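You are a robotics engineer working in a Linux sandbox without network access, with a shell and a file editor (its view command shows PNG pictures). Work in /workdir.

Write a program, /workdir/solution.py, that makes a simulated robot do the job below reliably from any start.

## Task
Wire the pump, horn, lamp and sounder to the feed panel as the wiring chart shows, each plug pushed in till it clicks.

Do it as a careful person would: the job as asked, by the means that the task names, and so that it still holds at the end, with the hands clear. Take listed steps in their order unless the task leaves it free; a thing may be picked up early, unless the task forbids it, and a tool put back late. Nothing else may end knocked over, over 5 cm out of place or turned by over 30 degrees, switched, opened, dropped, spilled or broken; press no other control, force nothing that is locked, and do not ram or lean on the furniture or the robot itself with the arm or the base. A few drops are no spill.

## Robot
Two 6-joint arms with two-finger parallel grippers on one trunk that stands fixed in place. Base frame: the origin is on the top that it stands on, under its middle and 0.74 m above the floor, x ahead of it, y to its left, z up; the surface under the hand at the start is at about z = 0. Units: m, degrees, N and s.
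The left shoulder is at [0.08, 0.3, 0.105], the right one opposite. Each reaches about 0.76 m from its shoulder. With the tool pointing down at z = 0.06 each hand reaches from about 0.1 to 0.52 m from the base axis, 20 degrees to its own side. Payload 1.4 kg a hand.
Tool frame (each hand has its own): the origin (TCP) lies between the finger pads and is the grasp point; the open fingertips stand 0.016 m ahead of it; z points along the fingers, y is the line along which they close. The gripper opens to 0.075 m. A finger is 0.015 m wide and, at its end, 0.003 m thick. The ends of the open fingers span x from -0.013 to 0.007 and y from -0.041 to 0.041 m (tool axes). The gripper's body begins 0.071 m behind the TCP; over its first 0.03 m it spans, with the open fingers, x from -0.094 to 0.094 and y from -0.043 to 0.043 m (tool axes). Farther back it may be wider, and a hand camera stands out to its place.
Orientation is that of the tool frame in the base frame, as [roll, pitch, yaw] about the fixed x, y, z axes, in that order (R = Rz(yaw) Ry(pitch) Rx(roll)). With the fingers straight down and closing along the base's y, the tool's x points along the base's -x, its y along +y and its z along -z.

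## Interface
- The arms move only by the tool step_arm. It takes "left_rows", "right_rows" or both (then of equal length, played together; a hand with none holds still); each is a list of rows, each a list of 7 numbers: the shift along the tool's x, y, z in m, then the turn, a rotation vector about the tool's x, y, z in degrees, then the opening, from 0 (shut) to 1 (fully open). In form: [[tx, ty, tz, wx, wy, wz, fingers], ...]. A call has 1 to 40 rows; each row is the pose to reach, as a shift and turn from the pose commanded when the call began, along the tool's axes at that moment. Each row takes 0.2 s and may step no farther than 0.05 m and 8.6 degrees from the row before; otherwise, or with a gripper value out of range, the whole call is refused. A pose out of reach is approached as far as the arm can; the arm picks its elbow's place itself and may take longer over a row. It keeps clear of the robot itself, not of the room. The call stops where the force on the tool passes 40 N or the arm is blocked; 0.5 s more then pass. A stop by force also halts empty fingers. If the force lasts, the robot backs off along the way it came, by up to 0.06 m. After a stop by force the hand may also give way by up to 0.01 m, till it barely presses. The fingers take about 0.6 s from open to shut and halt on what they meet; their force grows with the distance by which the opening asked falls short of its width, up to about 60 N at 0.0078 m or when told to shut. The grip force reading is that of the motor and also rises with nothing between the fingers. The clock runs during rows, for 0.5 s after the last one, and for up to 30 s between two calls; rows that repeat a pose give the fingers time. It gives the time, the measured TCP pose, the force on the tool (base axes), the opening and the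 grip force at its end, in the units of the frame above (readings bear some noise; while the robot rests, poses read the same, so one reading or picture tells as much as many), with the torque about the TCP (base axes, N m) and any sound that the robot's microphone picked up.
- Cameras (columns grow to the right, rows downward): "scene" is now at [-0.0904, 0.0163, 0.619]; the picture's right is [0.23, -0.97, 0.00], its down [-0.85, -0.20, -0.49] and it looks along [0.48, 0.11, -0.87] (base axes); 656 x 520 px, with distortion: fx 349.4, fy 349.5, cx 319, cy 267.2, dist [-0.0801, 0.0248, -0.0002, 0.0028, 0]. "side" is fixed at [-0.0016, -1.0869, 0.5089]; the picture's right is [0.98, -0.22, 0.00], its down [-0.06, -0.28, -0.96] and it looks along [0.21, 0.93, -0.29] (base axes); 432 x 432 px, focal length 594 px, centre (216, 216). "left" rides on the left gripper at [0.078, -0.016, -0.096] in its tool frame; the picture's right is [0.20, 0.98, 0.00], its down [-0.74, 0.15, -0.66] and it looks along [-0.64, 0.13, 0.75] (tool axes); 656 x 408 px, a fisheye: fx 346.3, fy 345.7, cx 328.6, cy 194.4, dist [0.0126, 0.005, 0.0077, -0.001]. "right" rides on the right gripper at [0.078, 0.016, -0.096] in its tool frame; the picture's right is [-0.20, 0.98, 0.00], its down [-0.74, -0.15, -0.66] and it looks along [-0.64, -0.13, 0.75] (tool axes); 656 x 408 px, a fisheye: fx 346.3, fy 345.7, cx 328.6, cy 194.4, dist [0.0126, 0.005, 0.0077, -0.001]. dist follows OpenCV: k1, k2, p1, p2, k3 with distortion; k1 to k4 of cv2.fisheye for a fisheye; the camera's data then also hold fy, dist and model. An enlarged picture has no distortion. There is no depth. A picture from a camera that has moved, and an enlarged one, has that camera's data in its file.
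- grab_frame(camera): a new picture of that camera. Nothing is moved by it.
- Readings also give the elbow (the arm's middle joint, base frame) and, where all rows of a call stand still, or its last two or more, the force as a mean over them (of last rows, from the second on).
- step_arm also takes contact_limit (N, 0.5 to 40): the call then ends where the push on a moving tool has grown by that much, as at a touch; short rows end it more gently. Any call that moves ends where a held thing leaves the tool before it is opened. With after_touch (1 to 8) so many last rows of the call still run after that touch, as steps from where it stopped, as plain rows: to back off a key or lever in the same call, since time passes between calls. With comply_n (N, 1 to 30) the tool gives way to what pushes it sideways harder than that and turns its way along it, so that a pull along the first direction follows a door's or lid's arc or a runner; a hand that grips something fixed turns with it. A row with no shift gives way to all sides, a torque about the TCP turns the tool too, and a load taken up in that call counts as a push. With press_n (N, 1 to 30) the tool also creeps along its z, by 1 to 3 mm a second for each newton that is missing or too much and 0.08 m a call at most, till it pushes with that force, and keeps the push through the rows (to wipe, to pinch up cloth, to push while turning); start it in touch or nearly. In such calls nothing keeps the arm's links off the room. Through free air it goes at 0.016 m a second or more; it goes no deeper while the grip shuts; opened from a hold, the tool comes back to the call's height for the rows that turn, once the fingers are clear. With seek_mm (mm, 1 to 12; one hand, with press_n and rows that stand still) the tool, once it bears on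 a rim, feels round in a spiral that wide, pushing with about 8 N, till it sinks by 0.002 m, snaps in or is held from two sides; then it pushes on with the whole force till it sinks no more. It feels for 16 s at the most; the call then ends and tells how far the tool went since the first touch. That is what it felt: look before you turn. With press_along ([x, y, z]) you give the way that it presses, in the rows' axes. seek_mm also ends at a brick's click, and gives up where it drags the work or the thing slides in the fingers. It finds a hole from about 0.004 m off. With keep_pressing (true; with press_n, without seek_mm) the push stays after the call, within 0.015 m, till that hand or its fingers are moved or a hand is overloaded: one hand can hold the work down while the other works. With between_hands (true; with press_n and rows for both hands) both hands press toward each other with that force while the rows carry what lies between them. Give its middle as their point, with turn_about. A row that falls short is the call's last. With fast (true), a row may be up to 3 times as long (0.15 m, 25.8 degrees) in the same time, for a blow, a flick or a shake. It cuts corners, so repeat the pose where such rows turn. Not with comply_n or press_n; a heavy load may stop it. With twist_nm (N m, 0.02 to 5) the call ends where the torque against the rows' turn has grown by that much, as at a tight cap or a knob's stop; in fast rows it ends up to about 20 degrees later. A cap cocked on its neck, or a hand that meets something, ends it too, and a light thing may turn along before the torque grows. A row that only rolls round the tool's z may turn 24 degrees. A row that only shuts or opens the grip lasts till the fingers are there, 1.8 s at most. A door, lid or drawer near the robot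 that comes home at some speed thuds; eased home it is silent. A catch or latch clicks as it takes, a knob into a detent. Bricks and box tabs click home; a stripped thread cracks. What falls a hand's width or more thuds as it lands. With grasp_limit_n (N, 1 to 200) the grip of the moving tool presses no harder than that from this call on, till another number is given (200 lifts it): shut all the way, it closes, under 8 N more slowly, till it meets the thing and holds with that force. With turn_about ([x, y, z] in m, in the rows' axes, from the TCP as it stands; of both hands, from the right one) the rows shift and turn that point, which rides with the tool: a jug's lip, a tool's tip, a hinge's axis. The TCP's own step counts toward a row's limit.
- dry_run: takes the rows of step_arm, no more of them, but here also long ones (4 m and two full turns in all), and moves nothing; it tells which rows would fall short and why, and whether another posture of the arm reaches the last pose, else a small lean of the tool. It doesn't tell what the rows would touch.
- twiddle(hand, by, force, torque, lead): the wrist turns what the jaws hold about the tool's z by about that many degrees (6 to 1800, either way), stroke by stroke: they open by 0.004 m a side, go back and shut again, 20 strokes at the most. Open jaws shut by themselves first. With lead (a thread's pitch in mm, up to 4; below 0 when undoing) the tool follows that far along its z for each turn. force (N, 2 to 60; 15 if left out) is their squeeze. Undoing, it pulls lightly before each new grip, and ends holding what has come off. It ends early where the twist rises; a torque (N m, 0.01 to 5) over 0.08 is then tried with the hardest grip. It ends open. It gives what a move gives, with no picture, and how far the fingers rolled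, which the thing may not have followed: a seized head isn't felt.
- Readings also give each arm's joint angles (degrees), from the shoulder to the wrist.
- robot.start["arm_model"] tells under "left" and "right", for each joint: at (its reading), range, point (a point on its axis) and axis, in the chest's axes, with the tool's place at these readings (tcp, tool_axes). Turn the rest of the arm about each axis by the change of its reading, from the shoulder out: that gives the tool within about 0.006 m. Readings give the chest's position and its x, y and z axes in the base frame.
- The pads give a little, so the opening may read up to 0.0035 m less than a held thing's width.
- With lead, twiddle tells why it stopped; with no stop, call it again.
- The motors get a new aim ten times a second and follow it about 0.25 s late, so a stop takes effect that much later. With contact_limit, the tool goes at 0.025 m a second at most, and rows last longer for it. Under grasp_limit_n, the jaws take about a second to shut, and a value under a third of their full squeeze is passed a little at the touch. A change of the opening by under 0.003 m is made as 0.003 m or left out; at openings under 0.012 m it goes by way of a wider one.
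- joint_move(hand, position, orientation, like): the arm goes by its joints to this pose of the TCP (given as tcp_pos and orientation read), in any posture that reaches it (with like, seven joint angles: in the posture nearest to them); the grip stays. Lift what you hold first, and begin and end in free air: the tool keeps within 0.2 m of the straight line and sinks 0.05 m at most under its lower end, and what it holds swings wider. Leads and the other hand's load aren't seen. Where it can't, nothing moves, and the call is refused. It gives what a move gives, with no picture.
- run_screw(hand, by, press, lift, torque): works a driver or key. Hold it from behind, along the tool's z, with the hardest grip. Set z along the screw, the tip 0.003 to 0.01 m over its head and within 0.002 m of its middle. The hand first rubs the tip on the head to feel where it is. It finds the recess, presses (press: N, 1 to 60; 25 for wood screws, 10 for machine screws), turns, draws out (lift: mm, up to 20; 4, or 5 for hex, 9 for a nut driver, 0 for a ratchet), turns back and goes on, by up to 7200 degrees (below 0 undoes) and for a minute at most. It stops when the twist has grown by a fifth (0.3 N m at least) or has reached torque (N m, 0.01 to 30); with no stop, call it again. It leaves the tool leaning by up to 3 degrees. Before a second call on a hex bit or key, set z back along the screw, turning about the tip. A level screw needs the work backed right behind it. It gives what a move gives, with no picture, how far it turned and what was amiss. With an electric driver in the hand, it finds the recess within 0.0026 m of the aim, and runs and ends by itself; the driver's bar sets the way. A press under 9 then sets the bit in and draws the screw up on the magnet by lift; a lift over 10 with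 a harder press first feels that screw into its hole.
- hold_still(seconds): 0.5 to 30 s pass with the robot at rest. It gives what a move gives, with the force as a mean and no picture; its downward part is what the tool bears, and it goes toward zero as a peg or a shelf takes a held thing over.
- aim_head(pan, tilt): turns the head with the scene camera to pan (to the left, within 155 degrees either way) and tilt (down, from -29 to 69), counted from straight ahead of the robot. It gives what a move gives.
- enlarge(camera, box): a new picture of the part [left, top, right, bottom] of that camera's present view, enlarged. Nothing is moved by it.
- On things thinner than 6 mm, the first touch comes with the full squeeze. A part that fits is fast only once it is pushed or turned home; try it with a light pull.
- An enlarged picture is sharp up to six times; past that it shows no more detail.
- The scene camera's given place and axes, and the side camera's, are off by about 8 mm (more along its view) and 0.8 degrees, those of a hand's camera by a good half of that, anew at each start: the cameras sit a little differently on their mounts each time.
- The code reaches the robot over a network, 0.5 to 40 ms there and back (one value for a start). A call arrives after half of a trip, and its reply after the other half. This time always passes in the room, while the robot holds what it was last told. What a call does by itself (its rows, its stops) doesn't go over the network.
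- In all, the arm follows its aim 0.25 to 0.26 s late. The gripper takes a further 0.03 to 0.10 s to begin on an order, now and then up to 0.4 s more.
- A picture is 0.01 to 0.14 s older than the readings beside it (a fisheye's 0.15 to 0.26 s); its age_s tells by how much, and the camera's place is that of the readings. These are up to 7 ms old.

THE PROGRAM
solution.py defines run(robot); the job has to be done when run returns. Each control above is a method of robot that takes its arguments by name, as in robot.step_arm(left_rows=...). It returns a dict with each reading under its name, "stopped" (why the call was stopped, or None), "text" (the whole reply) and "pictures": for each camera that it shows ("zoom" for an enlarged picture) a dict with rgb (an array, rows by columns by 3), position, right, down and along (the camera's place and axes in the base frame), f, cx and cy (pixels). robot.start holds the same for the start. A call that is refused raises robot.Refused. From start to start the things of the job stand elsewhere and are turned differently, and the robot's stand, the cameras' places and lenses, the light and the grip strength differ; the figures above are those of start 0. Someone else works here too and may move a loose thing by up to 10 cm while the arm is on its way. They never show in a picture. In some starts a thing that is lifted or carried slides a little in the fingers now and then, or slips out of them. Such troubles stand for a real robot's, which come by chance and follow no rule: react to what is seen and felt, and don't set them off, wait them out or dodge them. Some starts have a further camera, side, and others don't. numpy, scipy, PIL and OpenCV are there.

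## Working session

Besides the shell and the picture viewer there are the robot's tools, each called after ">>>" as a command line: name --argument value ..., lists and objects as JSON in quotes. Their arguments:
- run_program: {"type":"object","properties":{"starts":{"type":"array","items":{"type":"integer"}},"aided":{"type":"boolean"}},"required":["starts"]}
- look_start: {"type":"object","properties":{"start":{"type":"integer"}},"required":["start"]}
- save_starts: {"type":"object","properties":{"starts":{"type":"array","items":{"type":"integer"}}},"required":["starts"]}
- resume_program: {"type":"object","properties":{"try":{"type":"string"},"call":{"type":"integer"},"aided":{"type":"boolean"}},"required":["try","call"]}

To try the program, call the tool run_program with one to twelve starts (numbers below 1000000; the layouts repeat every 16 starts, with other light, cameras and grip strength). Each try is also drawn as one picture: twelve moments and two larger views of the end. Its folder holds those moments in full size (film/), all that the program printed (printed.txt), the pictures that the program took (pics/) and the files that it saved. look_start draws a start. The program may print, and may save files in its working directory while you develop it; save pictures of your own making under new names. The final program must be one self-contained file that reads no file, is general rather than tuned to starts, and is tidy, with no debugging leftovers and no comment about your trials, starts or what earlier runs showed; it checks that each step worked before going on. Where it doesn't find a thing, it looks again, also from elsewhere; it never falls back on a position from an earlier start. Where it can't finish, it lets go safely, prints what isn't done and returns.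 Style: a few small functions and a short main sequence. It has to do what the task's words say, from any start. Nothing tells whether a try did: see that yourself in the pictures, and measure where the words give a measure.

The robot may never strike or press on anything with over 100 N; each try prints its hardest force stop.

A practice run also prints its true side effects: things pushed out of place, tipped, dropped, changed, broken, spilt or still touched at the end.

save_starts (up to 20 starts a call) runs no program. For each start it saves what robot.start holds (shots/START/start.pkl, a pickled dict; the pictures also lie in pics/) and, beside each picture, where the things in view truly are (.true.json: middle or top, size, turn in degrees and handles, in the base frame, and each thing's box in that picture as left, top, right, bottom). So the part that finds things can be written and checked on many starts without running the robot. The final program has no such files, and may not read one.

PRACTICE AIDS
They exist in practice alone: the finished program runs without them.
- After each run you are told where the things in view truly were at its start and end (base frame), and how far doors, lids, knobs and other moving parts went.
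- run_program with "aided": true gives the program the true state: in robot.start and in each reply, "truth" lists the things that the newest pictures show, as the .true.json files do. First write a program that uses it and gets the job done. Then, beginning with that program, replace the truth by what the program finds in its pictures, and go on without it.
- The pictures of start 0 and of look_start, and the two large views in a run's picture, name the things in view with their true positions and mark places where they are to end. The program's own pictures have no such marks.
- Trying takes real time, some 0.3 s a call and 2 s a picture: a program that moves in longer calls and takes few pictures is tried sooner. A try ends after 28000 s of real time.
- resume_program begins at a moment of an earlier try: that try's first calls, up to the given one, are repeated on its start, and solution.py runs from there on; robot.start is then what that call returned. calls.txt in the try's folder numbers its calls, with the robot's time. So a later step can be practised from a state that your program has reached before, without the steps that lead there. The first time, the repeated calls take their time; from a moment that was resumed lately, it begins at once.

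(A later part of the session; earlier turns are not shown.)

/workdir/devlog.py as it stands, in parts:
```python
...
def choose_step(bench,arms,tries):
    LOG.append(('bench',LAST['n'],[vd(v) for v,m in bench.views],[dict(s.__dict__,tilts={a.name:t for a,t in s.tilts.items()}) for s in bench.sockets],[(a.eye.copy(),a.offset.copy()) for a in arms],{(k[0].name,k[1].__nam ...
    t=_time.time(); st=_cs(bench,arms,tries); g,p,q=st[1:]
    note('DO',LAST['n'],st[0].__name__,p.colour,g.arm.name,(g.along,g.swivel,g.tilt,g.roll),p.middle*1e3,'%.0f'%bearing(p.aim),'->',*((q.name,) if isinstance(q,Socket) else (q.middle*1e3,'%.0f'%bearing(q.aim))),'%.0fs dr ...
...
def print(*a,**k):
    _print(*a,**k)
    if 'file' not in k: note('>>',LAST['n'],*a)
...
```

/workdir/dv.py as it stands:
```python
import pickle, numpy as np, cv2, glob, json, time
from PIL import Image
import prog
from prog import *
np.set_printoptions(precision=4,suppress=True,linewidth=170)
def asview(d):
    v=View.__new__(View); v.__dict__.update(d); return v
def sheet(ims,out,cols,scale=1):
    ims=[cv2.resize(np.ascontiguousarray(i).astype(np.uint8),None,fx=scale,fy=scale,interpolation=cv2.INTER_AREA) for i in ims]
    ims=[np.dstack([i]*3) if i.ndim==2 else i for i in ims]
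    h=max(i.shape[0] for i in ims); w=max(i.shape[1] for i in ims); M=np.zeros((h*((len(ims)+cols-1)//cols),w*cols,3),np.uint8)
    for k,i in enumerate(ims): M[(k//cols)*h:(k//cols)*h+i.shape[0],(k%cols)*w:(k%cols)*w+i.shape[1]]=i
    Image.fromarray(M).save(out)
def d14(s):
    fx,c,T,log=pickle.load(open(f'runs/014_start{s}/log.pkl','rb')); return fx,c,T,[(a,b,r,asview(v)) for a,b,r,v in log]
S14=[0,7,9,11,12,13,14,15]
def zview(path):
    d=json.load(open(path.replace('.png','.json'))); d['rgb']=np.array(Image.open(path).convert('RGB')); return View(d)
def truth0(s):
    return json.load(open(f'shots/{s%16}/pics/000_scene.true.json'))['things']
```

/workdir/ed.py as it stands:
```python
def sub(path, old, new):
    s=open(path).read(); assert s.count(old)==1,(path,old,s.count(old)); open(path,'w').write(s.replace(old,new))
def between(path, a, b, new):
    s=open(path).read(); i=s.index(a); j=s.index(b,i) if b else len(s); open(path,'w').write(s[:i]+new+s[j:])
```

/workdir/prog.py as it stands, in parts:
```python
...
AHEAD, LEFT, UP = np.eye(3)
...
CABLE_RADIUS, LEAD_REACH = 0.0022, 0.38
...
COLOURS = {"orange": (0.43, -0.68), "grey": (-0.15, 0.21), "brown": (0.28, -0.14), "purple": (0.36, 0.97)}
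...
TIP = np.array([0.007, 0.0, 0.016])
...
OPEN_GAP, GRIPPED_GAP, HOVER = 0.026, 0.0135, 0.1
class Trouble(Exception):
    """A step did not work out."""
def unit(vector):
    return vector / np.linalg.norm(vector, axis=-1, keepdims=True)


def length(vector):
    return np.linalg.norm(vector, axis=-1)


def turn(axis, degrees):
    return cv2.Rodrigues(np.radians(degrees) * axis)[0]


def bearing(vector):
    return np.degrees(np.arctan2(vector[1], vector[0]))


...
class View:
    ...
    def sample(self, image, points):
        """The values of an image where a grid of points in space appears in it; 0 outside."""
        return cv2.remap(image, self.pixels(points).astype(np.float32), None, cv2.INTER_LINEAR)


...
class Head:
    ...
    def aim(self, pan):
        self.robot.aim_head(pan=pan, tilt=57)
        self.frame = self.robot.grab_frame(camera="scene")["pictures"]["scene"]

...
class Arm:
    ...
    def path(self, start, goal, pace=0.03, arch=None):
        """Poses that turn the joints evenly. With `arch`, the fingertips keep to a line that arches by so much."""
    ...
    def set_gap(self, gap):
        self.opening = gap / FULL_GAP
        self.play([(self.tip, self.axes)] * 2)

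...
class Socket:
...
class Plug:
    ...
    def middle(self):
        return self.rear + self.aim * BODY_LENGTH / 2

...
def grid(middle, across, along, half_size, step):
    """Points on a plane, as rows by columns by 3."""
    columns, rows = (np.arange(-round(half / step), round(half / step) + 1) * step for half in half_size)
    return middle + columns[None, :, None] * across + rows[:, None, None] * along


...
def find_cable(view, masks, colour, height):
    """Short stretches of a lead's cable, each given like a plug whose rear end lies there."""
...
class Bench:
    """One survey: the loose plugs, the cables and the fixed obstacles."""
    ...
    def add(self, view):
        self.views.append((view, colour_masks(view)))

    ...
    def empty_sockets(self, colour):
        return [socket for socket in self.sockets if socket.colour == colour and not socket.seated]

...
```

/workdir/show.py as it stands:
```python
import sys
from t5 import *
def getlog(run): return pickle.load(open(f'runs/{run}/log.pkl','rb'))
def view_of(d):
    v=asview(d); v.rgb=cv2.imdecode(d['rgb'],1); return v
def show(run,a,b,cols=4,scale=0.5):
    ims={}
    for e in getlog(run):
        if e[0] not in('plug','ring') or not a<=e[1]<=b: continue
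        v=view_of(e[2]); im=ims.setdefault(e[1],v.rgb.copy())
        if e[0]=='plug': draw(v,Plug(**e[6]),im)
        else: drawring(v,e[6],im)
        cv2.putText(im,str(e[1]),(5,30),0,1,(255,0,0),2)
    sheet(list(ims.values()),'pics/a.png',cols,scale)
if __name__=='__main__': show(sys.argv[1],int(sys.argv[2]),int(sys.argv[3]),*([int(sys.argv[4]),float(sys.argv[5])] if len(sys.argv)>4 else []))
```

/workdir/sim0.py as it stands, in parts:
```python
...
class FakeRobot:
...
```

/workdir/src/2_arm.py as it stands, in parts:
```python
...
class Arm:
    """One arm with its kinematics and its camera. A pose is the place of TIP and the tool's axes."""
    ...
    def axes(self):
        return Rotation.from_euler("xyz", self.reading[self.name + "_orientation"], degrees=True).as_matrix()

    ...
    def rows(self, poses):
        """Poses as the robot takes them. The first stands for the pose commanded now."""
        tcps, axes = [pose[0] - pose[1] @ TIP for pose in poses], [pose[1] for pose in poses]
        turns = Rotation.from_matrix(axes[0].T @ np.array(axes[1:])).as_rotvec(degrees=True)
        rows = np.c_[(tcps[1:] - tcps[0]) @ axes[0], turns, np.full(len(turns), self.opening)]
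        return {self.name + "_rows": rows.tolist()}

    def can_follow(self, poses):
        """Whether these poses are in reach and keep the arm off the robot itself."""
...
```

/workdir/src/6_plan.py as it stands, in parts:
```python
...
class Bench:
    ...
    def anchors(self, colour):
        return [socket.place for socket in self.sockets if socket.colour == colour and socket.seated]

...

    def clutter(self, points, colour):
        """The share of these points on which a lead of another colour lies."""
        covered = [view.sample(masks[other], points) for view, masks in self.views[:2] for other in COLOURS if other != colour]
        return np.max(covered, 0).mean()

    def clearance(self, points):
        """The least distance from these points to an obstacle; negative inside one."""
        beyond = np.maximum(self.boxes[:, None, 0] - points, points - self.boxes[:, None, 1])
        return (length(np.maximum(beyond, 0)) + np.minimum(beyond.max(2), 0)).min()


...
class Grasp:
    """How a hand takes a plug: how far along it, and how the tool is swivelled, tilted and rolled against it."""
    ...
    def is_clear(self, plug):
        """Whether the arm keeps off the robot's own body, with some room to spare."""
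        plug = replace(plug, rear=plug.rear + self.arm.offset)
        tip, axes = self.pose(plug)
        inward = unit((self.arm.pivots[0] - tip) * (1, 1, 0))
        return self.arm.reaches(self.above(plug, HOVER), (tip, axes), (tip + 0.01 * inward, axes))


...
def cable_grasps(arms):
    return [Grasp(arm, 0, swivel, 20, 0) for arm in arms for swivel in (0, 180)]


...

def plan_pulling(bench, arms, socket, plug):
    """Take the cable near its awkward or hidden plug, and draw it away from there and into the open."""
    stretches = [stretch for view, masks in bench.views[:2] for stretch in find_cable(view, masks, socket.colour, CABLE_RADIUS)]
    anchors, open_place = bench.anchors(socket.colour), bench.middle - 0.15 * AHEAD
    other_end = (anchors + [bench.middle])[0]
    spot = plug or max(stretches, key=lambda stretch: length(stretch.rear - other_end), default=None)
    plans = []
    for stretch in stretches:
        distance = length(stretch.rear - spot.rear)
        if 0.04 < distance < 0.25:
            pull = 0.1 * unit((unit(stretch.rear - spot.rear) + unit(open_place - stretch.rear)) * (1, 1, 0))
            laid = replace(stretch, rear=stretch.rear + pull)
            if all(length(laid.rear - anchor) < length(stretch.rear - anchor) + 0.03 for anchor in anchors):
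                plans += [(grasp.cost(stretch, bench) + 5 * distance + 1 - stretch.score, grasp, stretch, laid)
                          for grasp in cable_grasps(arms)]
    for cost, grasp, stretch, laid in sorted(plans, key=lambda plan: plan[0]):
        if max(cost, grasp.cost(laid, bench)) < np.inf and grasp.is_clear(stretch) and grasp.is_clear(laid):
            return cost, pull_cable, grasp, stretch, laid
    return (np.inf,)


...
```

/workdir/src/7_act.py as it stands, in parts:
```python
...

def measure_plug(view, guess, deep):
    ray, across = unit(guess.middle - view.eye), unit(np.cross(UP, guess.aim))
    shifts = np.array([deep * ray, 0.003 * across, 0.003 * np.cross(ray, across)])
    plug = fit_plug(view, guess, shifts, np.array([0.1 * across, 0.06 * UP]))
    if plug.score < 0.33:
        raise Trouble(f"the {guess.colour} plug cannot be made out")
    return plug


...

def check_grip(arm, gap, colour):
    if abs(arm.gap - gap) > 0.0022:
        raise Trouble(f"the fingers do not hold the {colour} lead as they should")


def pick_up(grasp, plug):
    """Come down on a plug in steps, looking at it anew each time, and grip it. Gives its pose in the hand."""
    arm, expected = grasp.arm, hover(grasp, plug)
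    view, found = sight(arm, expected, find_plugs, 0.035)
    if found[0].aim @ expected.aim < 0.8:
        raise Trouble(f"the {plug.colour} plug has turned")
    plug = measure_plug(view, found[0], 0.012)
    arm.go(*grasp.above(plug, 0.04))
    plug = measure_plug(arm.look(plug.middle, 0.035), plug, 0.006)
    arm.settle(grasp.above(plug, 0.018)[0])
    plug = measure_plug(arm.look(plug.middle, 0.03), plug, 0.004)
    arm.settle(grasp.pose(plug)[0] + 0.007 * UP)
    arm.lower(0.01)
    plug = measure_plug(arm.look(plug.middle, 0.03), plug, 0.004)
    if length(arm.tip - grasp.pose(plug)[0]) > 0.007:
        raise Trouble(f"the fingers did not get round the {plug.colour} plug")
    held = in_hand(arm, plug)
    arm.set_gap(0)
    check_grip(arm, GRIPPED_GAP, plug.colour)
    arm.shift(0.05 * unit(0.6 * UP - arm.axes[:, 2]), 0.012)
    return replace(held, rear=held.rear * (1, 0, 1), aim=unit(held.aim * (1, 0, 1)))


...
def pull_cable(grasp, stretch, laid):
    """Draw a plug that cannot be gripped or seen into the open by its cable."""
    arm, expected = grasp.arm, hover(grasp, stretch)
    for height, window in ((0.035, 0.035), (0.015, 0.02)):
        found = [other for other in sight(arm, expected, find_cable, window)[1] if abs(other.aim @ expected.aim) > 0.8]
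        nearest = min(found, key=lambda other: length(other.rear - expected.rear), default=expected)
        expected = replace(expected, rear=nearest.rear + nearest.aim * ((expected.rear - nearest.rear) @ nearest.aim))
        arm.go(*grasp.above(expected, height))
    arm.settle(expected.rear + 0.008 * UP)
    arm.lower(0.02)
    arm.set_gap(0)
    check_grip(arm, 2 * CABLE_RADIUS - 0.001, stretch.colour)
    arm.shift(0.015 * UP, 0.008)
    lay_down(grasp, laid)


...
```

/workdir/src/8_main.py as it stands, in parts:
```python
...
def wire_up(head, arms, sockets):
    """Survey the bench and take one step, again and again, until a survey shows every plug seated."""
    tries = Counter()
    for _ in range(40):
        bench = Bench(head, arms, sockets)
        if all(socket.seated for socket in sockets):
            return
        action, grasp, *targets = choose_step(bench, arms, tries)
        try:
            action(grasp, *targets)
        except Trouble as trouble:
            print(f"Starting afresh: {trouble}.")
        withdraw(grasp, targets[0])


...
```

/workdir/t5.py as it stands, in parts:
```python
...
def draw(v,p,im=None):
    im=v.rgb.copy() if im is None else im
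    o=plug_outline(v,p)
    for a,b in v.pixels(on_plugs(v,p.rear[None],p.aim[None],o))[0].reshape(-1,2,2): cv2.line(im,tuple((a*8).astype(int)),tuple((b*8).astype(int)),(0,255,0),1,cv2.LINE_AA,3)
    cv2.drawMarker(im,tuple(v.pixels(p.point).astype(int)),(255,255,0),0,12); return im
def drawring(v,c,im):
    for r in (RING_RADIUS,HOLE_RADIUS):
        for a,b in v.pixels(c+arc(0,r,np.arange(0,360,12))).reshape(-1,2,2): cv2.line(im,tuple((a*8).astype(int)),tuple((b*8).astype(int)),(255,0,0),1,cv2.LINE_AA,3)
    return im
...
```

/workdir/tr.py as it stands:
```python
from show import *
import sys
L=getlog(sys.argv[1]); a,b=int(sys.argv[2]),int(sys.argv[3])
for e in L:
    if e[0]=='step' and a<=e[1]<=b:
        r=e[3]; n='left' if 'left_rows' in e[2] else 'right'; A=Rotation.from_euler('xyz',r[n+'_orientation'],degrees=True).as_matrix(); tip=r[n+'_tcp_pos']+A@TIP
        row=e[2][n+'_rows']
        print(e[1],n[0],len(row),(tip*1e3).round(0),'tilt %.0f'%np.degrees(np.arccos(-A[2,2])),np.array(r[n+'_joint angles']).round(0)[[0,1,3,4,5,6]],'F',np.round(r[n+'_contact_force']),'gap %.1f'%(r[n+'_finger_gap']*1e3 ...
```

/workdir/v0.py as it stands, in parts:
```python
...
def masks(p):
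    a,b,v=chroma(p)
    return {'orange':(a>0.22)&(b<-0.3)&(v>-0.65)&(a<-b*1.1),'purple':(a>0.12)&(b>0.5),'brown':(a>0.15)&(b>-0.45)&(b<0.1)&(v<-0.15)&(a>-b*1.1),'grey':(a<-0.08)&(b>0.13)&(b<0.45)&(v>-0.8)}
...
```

```bash
cd /workdir; python - <<'E'
from ed import *
sub('src/2_arm.py','''as_rotvec(degrees=True)
        rows =''','''as_rotvec(degrees=True)
        for before, rotation in zip(turns, turns[1:]):
            if length(rotation - before) > 180:
                rotation -= 360 * unit(rotation)
        rows =''')
E
./mk.sh devlog.py
cat > rb.py <<'E'
# rebuild a logged Bench offline
from show import *
from sim0 import FakeRobot
def fake_follow(self,poses):
    for tip,axes,*_ in poses:
        c=tip+axes@self.eye; y=self.pivots[0,1]
        if length(c-(.075,y,.09))<.084 or (c[0]<.125 and abs(c[1]-y)<.11 and c[2]<.06): return False
    return True
Arm.can_follow=fake_follow
def rebuild(run,n=None):
    B=[e for e in getlog(run) if e[0]=='bench']; e=B[-1] if n is None else min(B,key=lambda e:abs(e[1]-n))
    r=FakeRobot(int(run.split('start')[1])%16); arms=[Arm(r,k) for k in ('left','right')]
    for a,(eye,off) in zip(arms,e[4]): a.eye,a.offset=eye,off
    S=[Socket(**dict(d,tilts={a:d['tilts'][a.name] for a in arms if a.name in d['tilts']})) for d in e[3]]
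    views=[view_of(d) for d in e[2]]
    class H:
        k=0
        def look(s,*a): s.k+=1; return views[s.k-1]
    def again(self,arms):
        for v in views[2:]: self.add(v)
    Bench.look_again=again
    tries=Counter({([s for s in S if s.name==k[0]][0],getattr(prog,k[1])):v for k,v in e[5].items()})
    return Bench(H(),arms,S),arms,tries
def pl(p): return '%s(%d,%d,%d|%.2f)'%(p.colour[0],*(p.middle[:2]*1e3),bearing(p.aim),p.score)
def desc(st):
    g,p,q=st[1:]; return '%s %s %s %s -> %s'%(st[0].__name__,g.arm.name,(g.along,g.swivel,g.tilt,g.roll),pl(p),q.name if isinstance(q,Socket) else pl(q))
if __name__=='__main__':
    ims=[]
    for a in sys.argv[1:]:
        run,_,n=a.partition('@'); b,arms,tries=rebuild(run,int(n) if n else None); t=time.time()
        print(a,len(b.views),[pl(p) for P in b.plugs.values() for p in P],end=' ')
        try: print(desc(prog.choose_step(b,arms,tries)),'%.0fs'%(time.time()-t))
        except Trouble as e: print(e)
        ims+=[v.rgb for v,m in b.views[:2]]
    sheet(ims,'pics/a.png',4,0.7)
E
python rb.py 024_start{15,3,8,14,10,0}
```

```text
024_start15 6 ['g(275,-5,-120|0.85)', 'g(119,416,127|0.70)'] move_plug left (0.018, 0, 25, 0) g(275,-5,-120|0.85) -> g(334,12,19|0.85) 3s
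024_start3 2 ['o(313,-476,-112|1.00)', 'o(248,-5,112|0.99)'] plug_in right (0.0055, 0, 35, 0) o(248,-5,112|0.99) -> the device of row 1 1s
024_start8 6 ['g(118,-329,-67|1.00)', 'g(113,144,82|0.99)'] no loose plug can be reached
024_start14 2 ['b(185,68,90|1.00)', 'b(326,-390,-59|0.95)'] move_plug right (0.011, 0, 25, 0) b(185,68,90|1.00) -> b(234,115,10|1.00) 1s
024_start10 2 ['g(206,469,75|0.99)', 'g(80,-6,-105|0.86)'] move_plug left (0.011, 0, 40, -12) g(80,-6,-105|0.86) -> g(156,-6,-105|0.86) 0s
024_start0 6 ['b(401,284,90|0.99)', 'b(386,-208,-82|0.43)'] no loose plug can be reached
```

View /workdir/pics/a.png

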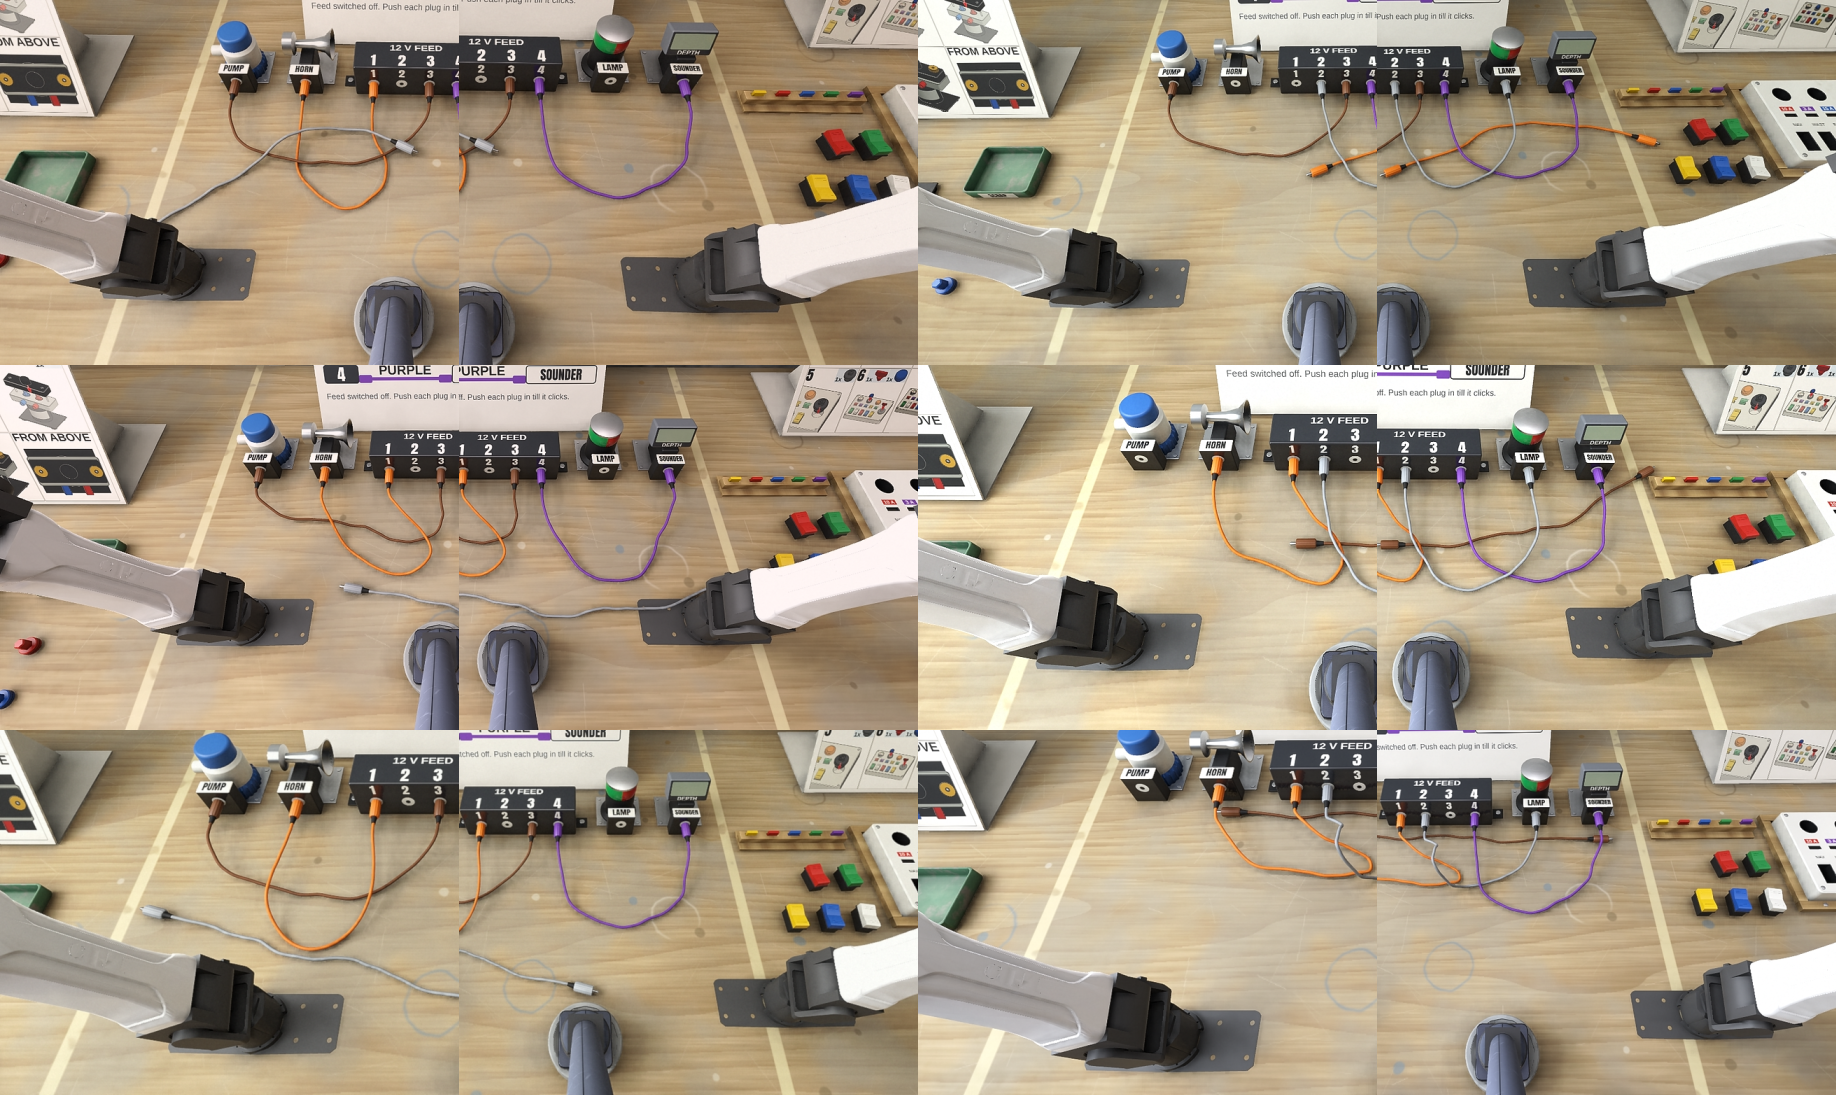

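```bash
cd /workdir; for a in "15 594 609" "8 1058 1149" "10 622 640" "10 212 226"; do set -- $a; awk -v a=$2 -v b=$3 '$1=="fit" && $2>=a && $2<=b' runs/024_start$1/dev.txt | cut -c1-130; done; cat > sh2.py <<'E'
# overlays of logged fits: RUN@n ... 
from show import *
ims=[]
for a in sys.argv[3:]:
    run,ns=a.split('@'); L=getlog(run)
    for n in map(int,ns.split(',')):
        for e in L:
            if e[1]==n and e[0] in('plug','ring','skew'):
                v=view_of(e[2]); im=v.rgb.copy()
                if e[0]=='plug': draw(v,Plug(**e[6]),im)
                if e[0]=='ring': drawring(v,e[6],im)
                cv2.putText(im,'%s %d'%(run[4:],n),(5,30),0,1,(255,0,0),2); ims.append(im)
sheet(ims,'pics/a.png',int(sys.argv[1]),float(sys.argv[2]))
E
python tr.py 024_start8 968 976; python tr.py 024_start8 1022 1028; python tr.py 024_start14 644 650
```

```text
  fit 598 purple 0.34 moved [ 0.8  2.1 -3.2] hd 74.7 pitch 1.3 | est-true [  3.8  -2.3 -11.2] 75 0
  fit 601 purple 0.38 moved [-0.1 -0.8  3.8] hd 75.0 pitch -0.4 | est-true [ 3.7 -3.1 -7.8] 75 0
  fit 603 purple 0.37 moved [-0.2 -0.1  1. ] hd 75.1 pitch -1.0 | est-true [ 3.4 -3.2 -7. ] 75 0
  fit 609 purple 0.31 moved [-2.3  6.2  0.7] hd 74.5 pitch -0.4 | est-true [ 4.3 -6.  -6.1] 75 1
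  fit 1062 purple 0.21 moved [ 7.7  2.8 -7.9] hd 68.4 pitch -0.8 | est-true [ 8.   7.9 -8. ] 61 0
  fit 1099 purple 0.21 moved [ 9.2  4.8 -7.2] hd 68.3 pitch -1.4 | est-true [ 7.9  6.  -7.5] 61 0
  fit 1136 purple 0.36 moved [-0.1 -3.5  0.1] hd 58.8 pitch 0.7 | est-true [1.7 4.8 0.4] 61 0
  fit 1139 purple 0.39 moved [-0.2 -0.4  1.4] hd 58.5 pitch 0.8 | est-true [1.5 4.4 1.8] 61 0
  fit 1142 purple 0.38 moved [-0.4  1.2  0. ] hd 59.2 pitch 0.3 | est-true [1.  3.7 1.7] 61 0
  fit 1149 purple 0.30 moved [-1.   3.4 -1.4] hd 61.6 pitch 3.4 | est-true [ 1.5  3.4 -1. ] 67 11
  fit 626 purple 0.53 moved [-0.6 -4.6  2.1] hd 88.5 pitch 1.2 | est-true [-1.8  6.2  1.2] 90 0
  fit 629 purple 0.56 moved [ 0.4 -1.6  1.2] hd 88.1 pitch 1.3 | est-true [-1.3  4.7  2.4] 90 0
  fit 633 purple 0.34 moved [-0.3 -2.4  0.5] hd 84.6 pitch 1.8 | est-true [-0.7  2.3  3.1] 90 0
  fit 640 purple 0.29 moved [ 0.3 -1.1  0.6] hd 85.5 pitch -1.7 | est-true [-0.6  1.2  2.8] 90 0
  fit 216 orange 0.53 moved [ -6.5 -10.2  12.4] hd 63.2 pitch -13.2 | est-true [-4.4  4.8 -7.4] 60 -12
  fit 219 orange 0.62 moved [ 3.2 -0.1  1.3] hd 63.4 pitch -13.6 | est-true [-1.3  4.7 -6.2] 60 -12
  fit 221 orange 0.61 moved [ 2.2 -1.2  0.5] hd 63.3 pitch -13.7 | est-true [ 0.9  3.5 -5.7] 60 -12
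  fit 226 orange 0.49 moved [ 5.6  8.2 -5.3] hd 68.5 pitch -2.7 | est-true [-0.5  2.5 -5.3] 67 0
968 r 2 [204. 119.  11.] tilt 36 [ 69.  19. 109.  17.  84.  -9.] F [-0. -0.  3.] gap 25.8
969 r 2 [205. 119.   9.] tilt 36 [ 69.  20. 109.  16.  84.  -9.] F [-1.  0.  2.] gap 25.8
971 r 1 [205. 119.   8.] tilt 36 [ 69.  20. 109.  16.  84.  -9.] F [-2. -5.  2.] gap 12.5
972 r 6 [203. 104.  51.] tilt 36 [ 69.  13. 108.  24.  83. -10.] F [-1.  2. -4.] gap 12.5
975 r 27 [237. -24.  68.] tilt 15 [ 54.   6. 106.  55.  98.  54.] F [ 1.  5. -5.] gap 12.5
976 r 2 [238. -24.  74.] tilt 15 [ 54.   6. 105.  56.  98.  54.] F [ 2.  6. -6.] gap 12.5
1022 r 2 [208.  95.   6.] tilt 25 [ 70.  23. 102.  30.  92.   5.] F [-0.  2. 10.] gap 25.5
1024 r 1 [205.  97.   6.] tilt 26 [ 70.  23. 102.  30.  91.   5.] F [-1.  3. 10.] gap 12.5
1025 r 6 [203.  88.  49.] tilt 26 [70. 18. 99. 38. 92.  5.] F [ 0.  0. -4.] gap 12.5
1027 r 16 [226.  -4.  52.] tilt 32 [ 60.  -4. 124.  27.  87.  -7.] F [ 7. 12. -2.] gap 12.5
1028 r 3 [228.  -1.  75.] tilt 34 [ 60.  -6. 122.  30.  87.  -7.] F [ 7. 12. -8.] gap 12.5
645 r 1 [150.  88.   2.] tilt 36 [ 76.  11. 122.  12.  87.  -3.] F [ 1. -0.  4.] gap 12.6
646 r 6 [148.  72.  46.] tilt 36 [ 76.   3. 120.  20.  87.  -4.] F [ 0.  0. -4.] gap 12.6
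649 r 25 [241. -27.  68.] tilt 16 [ 54.   5. 108.  53.  97.  53.] F [-0.  4. -2.] gap 12.6
650 r 2 [241. -26.  74.] tilt 16 [ 54.   5. 106.  54.  97.  53.] F [ 1.  4. -4.] gap 12.6
```

```bash
cd /workdir; python sh2.py 4 0.7 024_start15@598,609 024_start8@1062,1136,1149 024_start10@633,640,226; python - <<'E'
import sys; sys.path.insert(0,'/workdir')
from show import *
for run,n in (('024_start8',975),('024_start14',649),('024_start8',1027)):
    L=getlog(run); i=[k for k,e in enumerate(L) if e[0]=='step' and e[1]==n][0]; r0=[e for e in L[:i] if e[0]=='step'][-1][3]; rows=np.array(L[i][2]['right_rows'])
    A=Rotation.from_euler('xyz',r0['right_orientation'],degrees=True).as_matrix(); B=A@Rotation.from_rotvec(rows[-1,3:6],degrees=True).as_matrix()
    print(n,(r0['right_tcp_pos']+A@rows[-1,:3]+B@TIP)*1e3, [ (np.array(t['centre'])*1e3,t['tilt']) for t in L[i][3]['truth'] if t['name']=='purple plug'])
E
```

```text
975 [226.8104 -50.8989  64.4813] [(array([243., -22.,  69.]), 73), (array([ 310., -290.,   34.]), 90)]
649 [229.2639 -58.1845  63.3201] [(array([246., -19.,  73.]), 70), (array([ 310., -290.,   34.]), 90)]
1027 [209.3319 -32.0209  37.4769] [(array([221., -11.,  56.]), 99), (array([ 310., -290.,   34.]), 90)]
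```

View /workdir/pics/a.png

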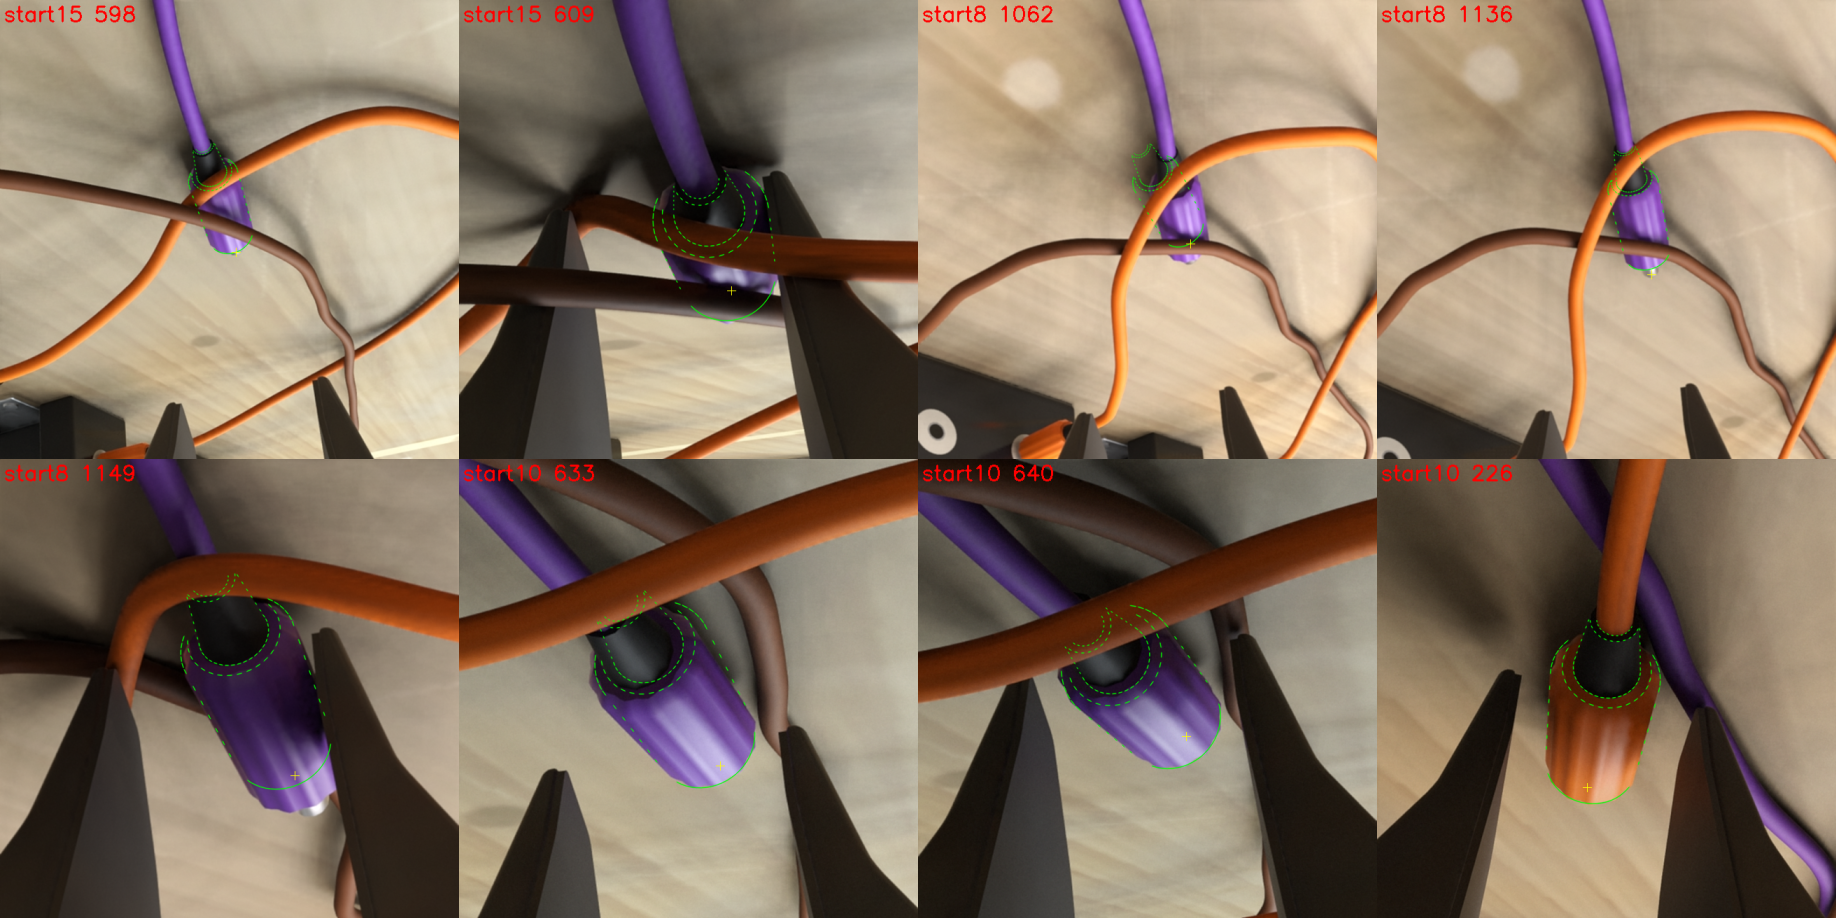

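```bash
cd /workdir; cat > t17.py <<'E'
from rb import *
for a in sys.argv[1:]:
    run,_,n=a.partition('@'); b,arms,tries=rebuild(run,int(n) if n else None); print(a,'face %.3f c %.3f'%tuple(b.middle[:2]))
    for c,P in b.plugs.items():
        for p in P:
            s=min(b.empty_sockets(c),key=lambda s:length(s.place-p.middle)+(0.1 if s.feed else 0)); o=pl(p)+' '+s.name[-6:]
            for f in (plan_plugging,plan_moving,plan_pulling):
                r=f(b,arms,s,p); o+=' | '+('%.1f %s %s'%(r[0],r[2].arm.name[0],(r[2].swivel,r[2].tilt,r[2].roll)) if r[0]<np.inf else 'inf'+('(grasp ok)' if len(r)>2 and r[2] else ''))
            print('  ',o)
E
python t17.py 024_start0@40 024_start8@60 024_start8 024_start14@40
```

```text
024_start0@40 face 0.422 c 0.104
   o(352,269,82|0.99)  row 1 | 1.4 l (-10, 35, 0) | 0.1 l (0, 25, 0) | 1.5 l (180, 20, 0)
   o(287,-216,-97|0.98) feed 1 | 2.1 l (0, 35, 0) | 1.6 l (0, 40, 0) | 0.6 r (0, 20, 0)
   g(167,-184,-90|1.00)  row 2 | 0.4 l (0, 35, 0) | 0.4 l (0, 25, 0) | 0.4 r (0, 20, 0)
   g(180,305,90|1.00) feed 2 | inf | 0.9 r (0, 40, 0) | 0.4 l (180, 20, 0)
   b(395,279,90|1.00)  row 3 | 3.5 l (-20, 35, -8) | 2.0 l (0, 25, -12) | inf
   b(384,-212,-90|0.97) feed 3 | 1.4 l (0, 35, 8) | 0.8 r (0, 10, 0) | 1.6 r (0, 20, 0)
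   p(230,313,90|0.99) feed 4 | 1.9 l (-20, 35, -8) | 0.2 l (0, 10, 0) | 0.4 l (180, 20, 0)
   p(230,-175,-90|0.88)  row 4 | inf | 0.4 l (0, 25, 0) | 0.4 r (0, 20, 0)
024_start8@60 face 0.324 c 0.029
   o(300,226,82|1.00)  row 1 | 4.7 r (-10, 35, -8) | 2.7 l (0, 10, -12) | 2.5 r (0, 20, 0)
   o(198,-241,-97|0.98) feed 1 | 1.0 l (0, 35, 0) | 1.0 l (0, 40, 0) | 0.7 r (0, 20, 0)
   g(127,-330,-90|1.00)  row 2 | inf | inf | 1.2 l (180, 20, 0)
   g(117,153,90|1.00) feed 2 | 0.3 r (0, 35, 0) | 0.3 r (0, 25, 0) | 0.5 l (180, 20, 0)
   b(252,304,97|0.95)  row 3 | inf | 1.0 l (0, 10, -12) | 0.4 l (180, 20, 0)
   b(261,-175,-90|0.94) feed 3 | 0.5 l (0, 35, 0) | 0.5 l (0, 25, 0) | 0.5 r (0, 20, 0)
   p(172,390,105|0.94) feed 4 | inf | 2.0 l (0, 10, -12) | 0.7 l (180, 20, 0)
   p(294,-76,-67|0.89) feed 4 | 1.2 l (0, 35, 8) | 1.0 l (0, 25, 12) | 0.7 r (0, 20, 0)
024_start8 face 0.324 c 0.029
   g(118,-329,-67|1.00)  row 2 | inf | inf | inf
   g(113,144,82|0.99) feed 2 | 0.8 r (0, 35, 8) | 0.4 r (0, 10, 0) | 0.8 l (180, 20, 0)
024_start14@40 face 0.315 c 0.021
   o(286,267,90|1.00)  row 1 | 2.7 l (-20, 28, -8) | 1.2 l (0, 10, -12) | 1.9 l (180, 20, 0)
   o(320,-213,-75|0.90) feed 1 | 3.9 l (0, 35, 8) | 3.5 r (0, 25, 12) | inf
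   g(89,155,97|1.00) feed 2 | 0.3 r (0, 35, 0) | 0.2 r (0, 25, 0) | 0.3 l (180, 20, 0)
   g(156,-334,-82|1.00)  row 2 | inf | inf | 1.1 r (0, 20, 0)
   b(227,149,97|1.00)  row 3 | inf | 0.3 r (0, 25, 0) | 0.4 l (180, 20, 0)
   b(294,-337,-82|0.99) feed 3 | 2.9 r (10, 35, 8) | 1.0 r (0, 10, 12) | 0.9 r (0, 20, 0)
   p(164,363,90|1.00) feed 4 | inf | 0.2 l (0, 10, 0) | 1.3 l (180, 20, 0)
   p(148,-131,-90|0.92)  row 4 | inf | 2.1 l (0, 25, 0) | 0.3 l (180, 20, 0)
```

```bash
cd /workdir; cat > pic.py <<'E'
# pictures taken between two calls: RUN a b cols scale
from dv import *
import sys,re
run,a,b=sys.argv[1],int(sys.argv[2]),int(sys.argv[3]); F=sorted(glob.glob(f'runs/{run}/pics/*.png'),key=lambda f:int(f.split('/')[-1].split('_')[0]))
F=[f for f in F if int(f.split('/')[-1].split('_')[0])>0]; k=0; ims=[]
for l in open(f'runs/{run}/calls.txt'):
    m=re.match(r'\s*(\d+)\D',l)
    if m and ('enlarge' in l or 'grab_frame' in l):
        if a<=int(m[1])<=b: im=np.array(Image.open(F[k]).convert('RGB')); cv2.putText(im,m[1],(5,30),0,1,(255,0,0),2); ims.append(im)
        k+=1
print(k,len(F)); sheet(ims,'pics/a.png',int(sys.argv[4]),float(sys.argv[5]))
E
sed -n 745,750p runs/024_start0/calls.txt | cut -c1-100; ls runs/024_start0/pics | head -5; python pic.py 024_start0 736 756 3 0.7
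```

```text
745 799.7 s step_arm
746 801.4 s step_arm
747 801.5 s dry_run
748 801.5 s dry_run
749 807.1 s step_arm
750 807.1 s enlarge
000_left.json
000_left.png
000_right.json
000_right.png
000_scene.json
124 124
```

View /workdir/pics/a.png

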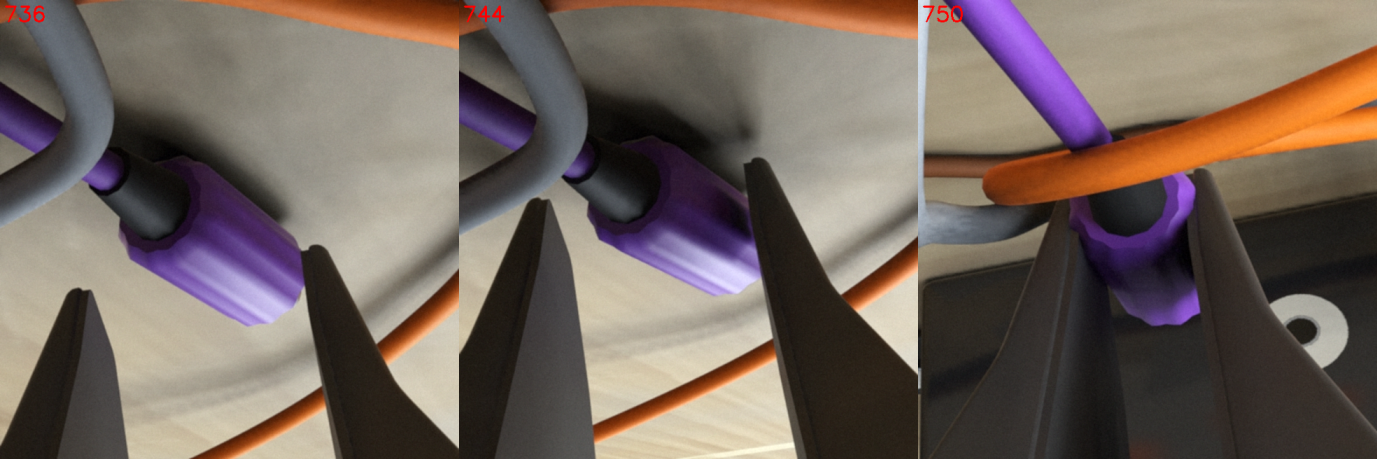

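```bash
cd /workdir; python - <<'E'
from ed import *
P='src/6_plan.py'
between(P,'    def clutter(self','    def clearance','''    def pairs(self, colour):
        """Each empty socket of a lead with the loose plug meant for it, or with None where that is hidden."""
        sockets = self.empty_sockets(colour)
        orders = itertools.permutations(self.plugs[colour] + [None] * (len(sockets) - len(self.plugs[colour])))
        return min((list(zip(sockets, order)) for order in orders),
                   key=lambda pairs: sum(length(plug.middle - socket.place) ** 2 for socket, plug in pairs if plug))

    def clutter(self, points, colour, others=COLOURS):
        """The share of these points on which a lead of another colour lies."""
        covered = [view.sample(masks[other] * (other != colour), points) for view, masks in self.views[:2] for other in others]
        return np.max(covered, 0).mean() if covered else 0

    def is_snagged(self, plug):
        """Whether a plugged-in lead lies across a plug or close behind it, and would be lifted with it."""
        strip = grid(plug.rear - 0.03 * plug.aim + 0.005 * UP, plug.aim, np.cross(UP, plug.aim), (0.055, 0.005), 0.001)
        return self.clutter(strip, plug.colour, [colour for colour in COLOURS if self.anchors(colour)]) > 0.02

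''')
sub(P,"view.sample(masks[other] * (other != colour), points) for view, masks in self.views[:2] for other in others]","view.sample(masks[other], points) for view, masks in self.views[:2] for other in others if other != colour]")
sub(P,"return [Grasp(arm, 0, swivel, 20, 0) for arm in arms for swivel in (0, 180)]","return [Grasp(arm, 0, swivel, tilt, 0) for arm in arms for swivel in (0, 180) for tilt in (10, 30)]")
between(P,'def plan_pulling',None,'''def pull_cost(bench, plug, stretch, laid):
    """How little is gained by taking a cable from `stretch` to `laid`, with its plug trailing behind."""
    trail, aim = length(plug.rear - stretch.rear), unit((plug.rear - laid.rear) * (1, 1, 0))
    drawn = replace(plug, rear=laid.rear + trail * aim, aim=aim)
    if (length(plug.rear - laid.rear) < trail + 0.04 or abs(laid.rear[1] - bench.middle[1]) > 0.34
            or any(length(laid.rear - anchor) > length(stretch.rear - anchor) + 0.03 for anchor in bench.anchors(plug.colour))):
        return np.inf
    pushed = sum(max(length(stretch.rear - other.rear) - length(laid.rear - other.rear), 0) for other in bench.plugs[plug.colour])
    crossed = bench.clutter(np.linspace(stretch.rear, laid.rear, 100)[None] + 0.01 * UP, plug.colour)
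    return (2 * bench.is_snagged(drawn) + 30 * max(0.08 - bench.clearance(drawn.middle), 0) + 15 * pushed + 20 * crossed
            + 3 * trail + 3 * length(laid.rear - stretch.rear) + 1 - stretch.score)


def plan_pulling(bench, arms, socket, plug):
    """Take the cable near its awkward or hidden plug, and draw that plug into the open."""
    stretches = [stretch for view, masks in bench.views[:2] for stretch in find_cable(view, masks, socket.colour, CABLE_RADIUS)]
    other_end = (bench.anchors(socket.colour) + [other.rear for other in bench.plugs[socket.colour]] + [bench.middle])[0]
    plug = plug or max(stretches, key=lambda stretch: length(stretch.rear - other_end), default=None)
    plans = []
    for stretch in stretches:
        if 0.04 < length(stretch.rear - plug.rear) < 0.3:
            grasps = [(grasp.cost(stretch, bench), grasp) for grasp in cable_grasps(arms)]
            for reach, heading in itertools.product((0.08, 0.15), range(0, 360, 30)):
                laid = replace(stretch, rear=stretch.rear + reach * turn(UP, heading) @ AHEAD)
                effort = pull_cost(bench, plug, stretch, laid)
                plans += [(cost + effort, grasp, stretch, laid) for cost, grasp in grasps if cost + effort < np.inf]
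    for cost, grasp, stretch, laid in sorted(plans, key=lambda plan: plan[0]):
        if grasp.cost(laid, bench) < 2 and grasp.is_clear(stretch) and grasp.is_clear(laid):
            return cost, pull_cable, grasp, stretch, laid
    return (np.inf,)


def delay(bench, socket, plug):
    """How long a plug can wait. Those near the sockets go first, since seated plugs would cover them."""
    distance = bench.middle[0] - plug.middle[0] if plug else 0.3
    return 60 * min(distance, 0.12) + 20 * distance + (0 if bench.anchors(socket.colour) else 3 + 1.5 * socket.feed)


def choose_step(bench, arms, tries):
    """The best step to take next: plug in, or first move a plug or pull its cable. What has failed counts less."""
    options = []
    for socket, plug in itertools.chain(*map(bench.pairs, COLOURS)):
        efforts = {plan_pulling: 3}
        if plug:
            snag = 6 * (bench.is_snagged(plug) and not tries[socket, plan_moving])
            efforts.update({plan_plugging: snag, plan_moving: snag + 1.5})
        options += [(delay(bench, socket, plug) + effort + 1.5 * tries[socket, planner], planner, socket, plug)
                    for planner, effort in efforts.items()]
    best = (np.inf,)
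    for extra, planner, socket, plug in sorted(options, key=lambda option: option[0]):
        if extra < best[0]:
            cost, *step = planner(bench, arms, socket, plug)
            if cost + extra < best[0]:
                best = cost + extra, (socket, planner), *step
    if best[0] == np.inf:
        raise Trouble("no loose plug can be reached")
    tries[best[1]] += 1
    return best[2:]


''')
A='src/7_act.py'
sub(A,'def measure_plug(view, guess, deep):','def measure_plug(view, guess, deep, least=0.27):')
sub(A,'if plug.score < 0.33:','if plug.score < least:')
sub(A,'measure_plug(view, found[0], 0.012)','measure_plug(view, found[0], 0.012, 0.33)')
between(A,'def check_grip','def pick_up','''def check_grip(arm, gap, colour):
    if abs(arm.gap - gap) > 0.0022:
        raise Trouble(f"the fingers do not hold the {colour} lead as they should")


def grip(arm, gap, colour):
    arm.set_gap(0)
    try:
        check_grip(arm, gap, colour)
    except Trouble:
        arm.set_gap(OPEN_GAP)
        raise


''')
sub(A,'''    arm.set_gap(0)
    check_grip(arm, GRIPPED_GAP, plug.colour)
''','''    grip(arm, GRIPPED_GAP, plug.colour)
''')
sub(A,'''    arm.set_gap(0)
    check_grip(arm, 2 * CABLE_RADIUS - 0.001, stretch.colour)
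''','''    grip(arm, 2 * CABLE_RADIUS - 0.001, stretch.colour)
''')
sub('src/8_main.py','range(40)','range(50)')
E
./mk.sh devlog.py
cat > rp.py <<'E'
# replan logged surveys and draw the plan: RUN@n,n ...
from rb import *
ims=[]
for a in sys.argv[3:]:
    run,_,ns=a.partition('@')
    for n in ns.split(','):
        b,arms,tries=rebuild(run,int(n) if n else None); t=time.time()
        if 'fresh' in sys.argv[0] or True: tries=Counter()
        G=grid(np.array([.25,b.middle[1],.007]),-LEFT,-AHEAD,(.48,.22),.001); I=[v.sample(v.rgb,G) for v,m in b.views[:2]]; im=I[0].copy(); im[:,480:]=I[1][:,480:]
        px=lambda p:(int(480-(p[1]-b.middle[1])*1e3),int(220-(p[0]-.25)*1e3))
        for P in b.plugs.values():
            for p in P: cv2.circle(im,px(p.middle),16,(255,0,0) if b.is_snagged(p) else (0,200,0),1)
        try:
            st=prog.choose_step(b,arms,tries); s=desc(st); g,p,q=st[1:]
            cv2.arrowedLine(im,px(p.rear),px(q.place if isinstance(q,Socket) else q.rear),(0,0,255),2,tipLength=.08)
            if st[0] is move_plug: cv2.line(im,px(q.rear),px(q.point),(0,255,255),3)
        except Trouble as e: s=str(e)
        cv2.putText(im,'%s@%s %s %.0fs'%(run[4:],n,s,time.time()-t),(5,430),0,.6,(255,255,255),2); ims.append(im)
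sheet(ims,'pics/a.png',int(sys.argv[1]),float(sys.argv[2]))
E
python rp.py 3 0.68 024_start15@250,590,730 024_start8@60,590,950,1290 024_start14@40,625,1270 024_start10@620 024_start0@40,720,915 024_start3@690
```

```text
(no output)
```

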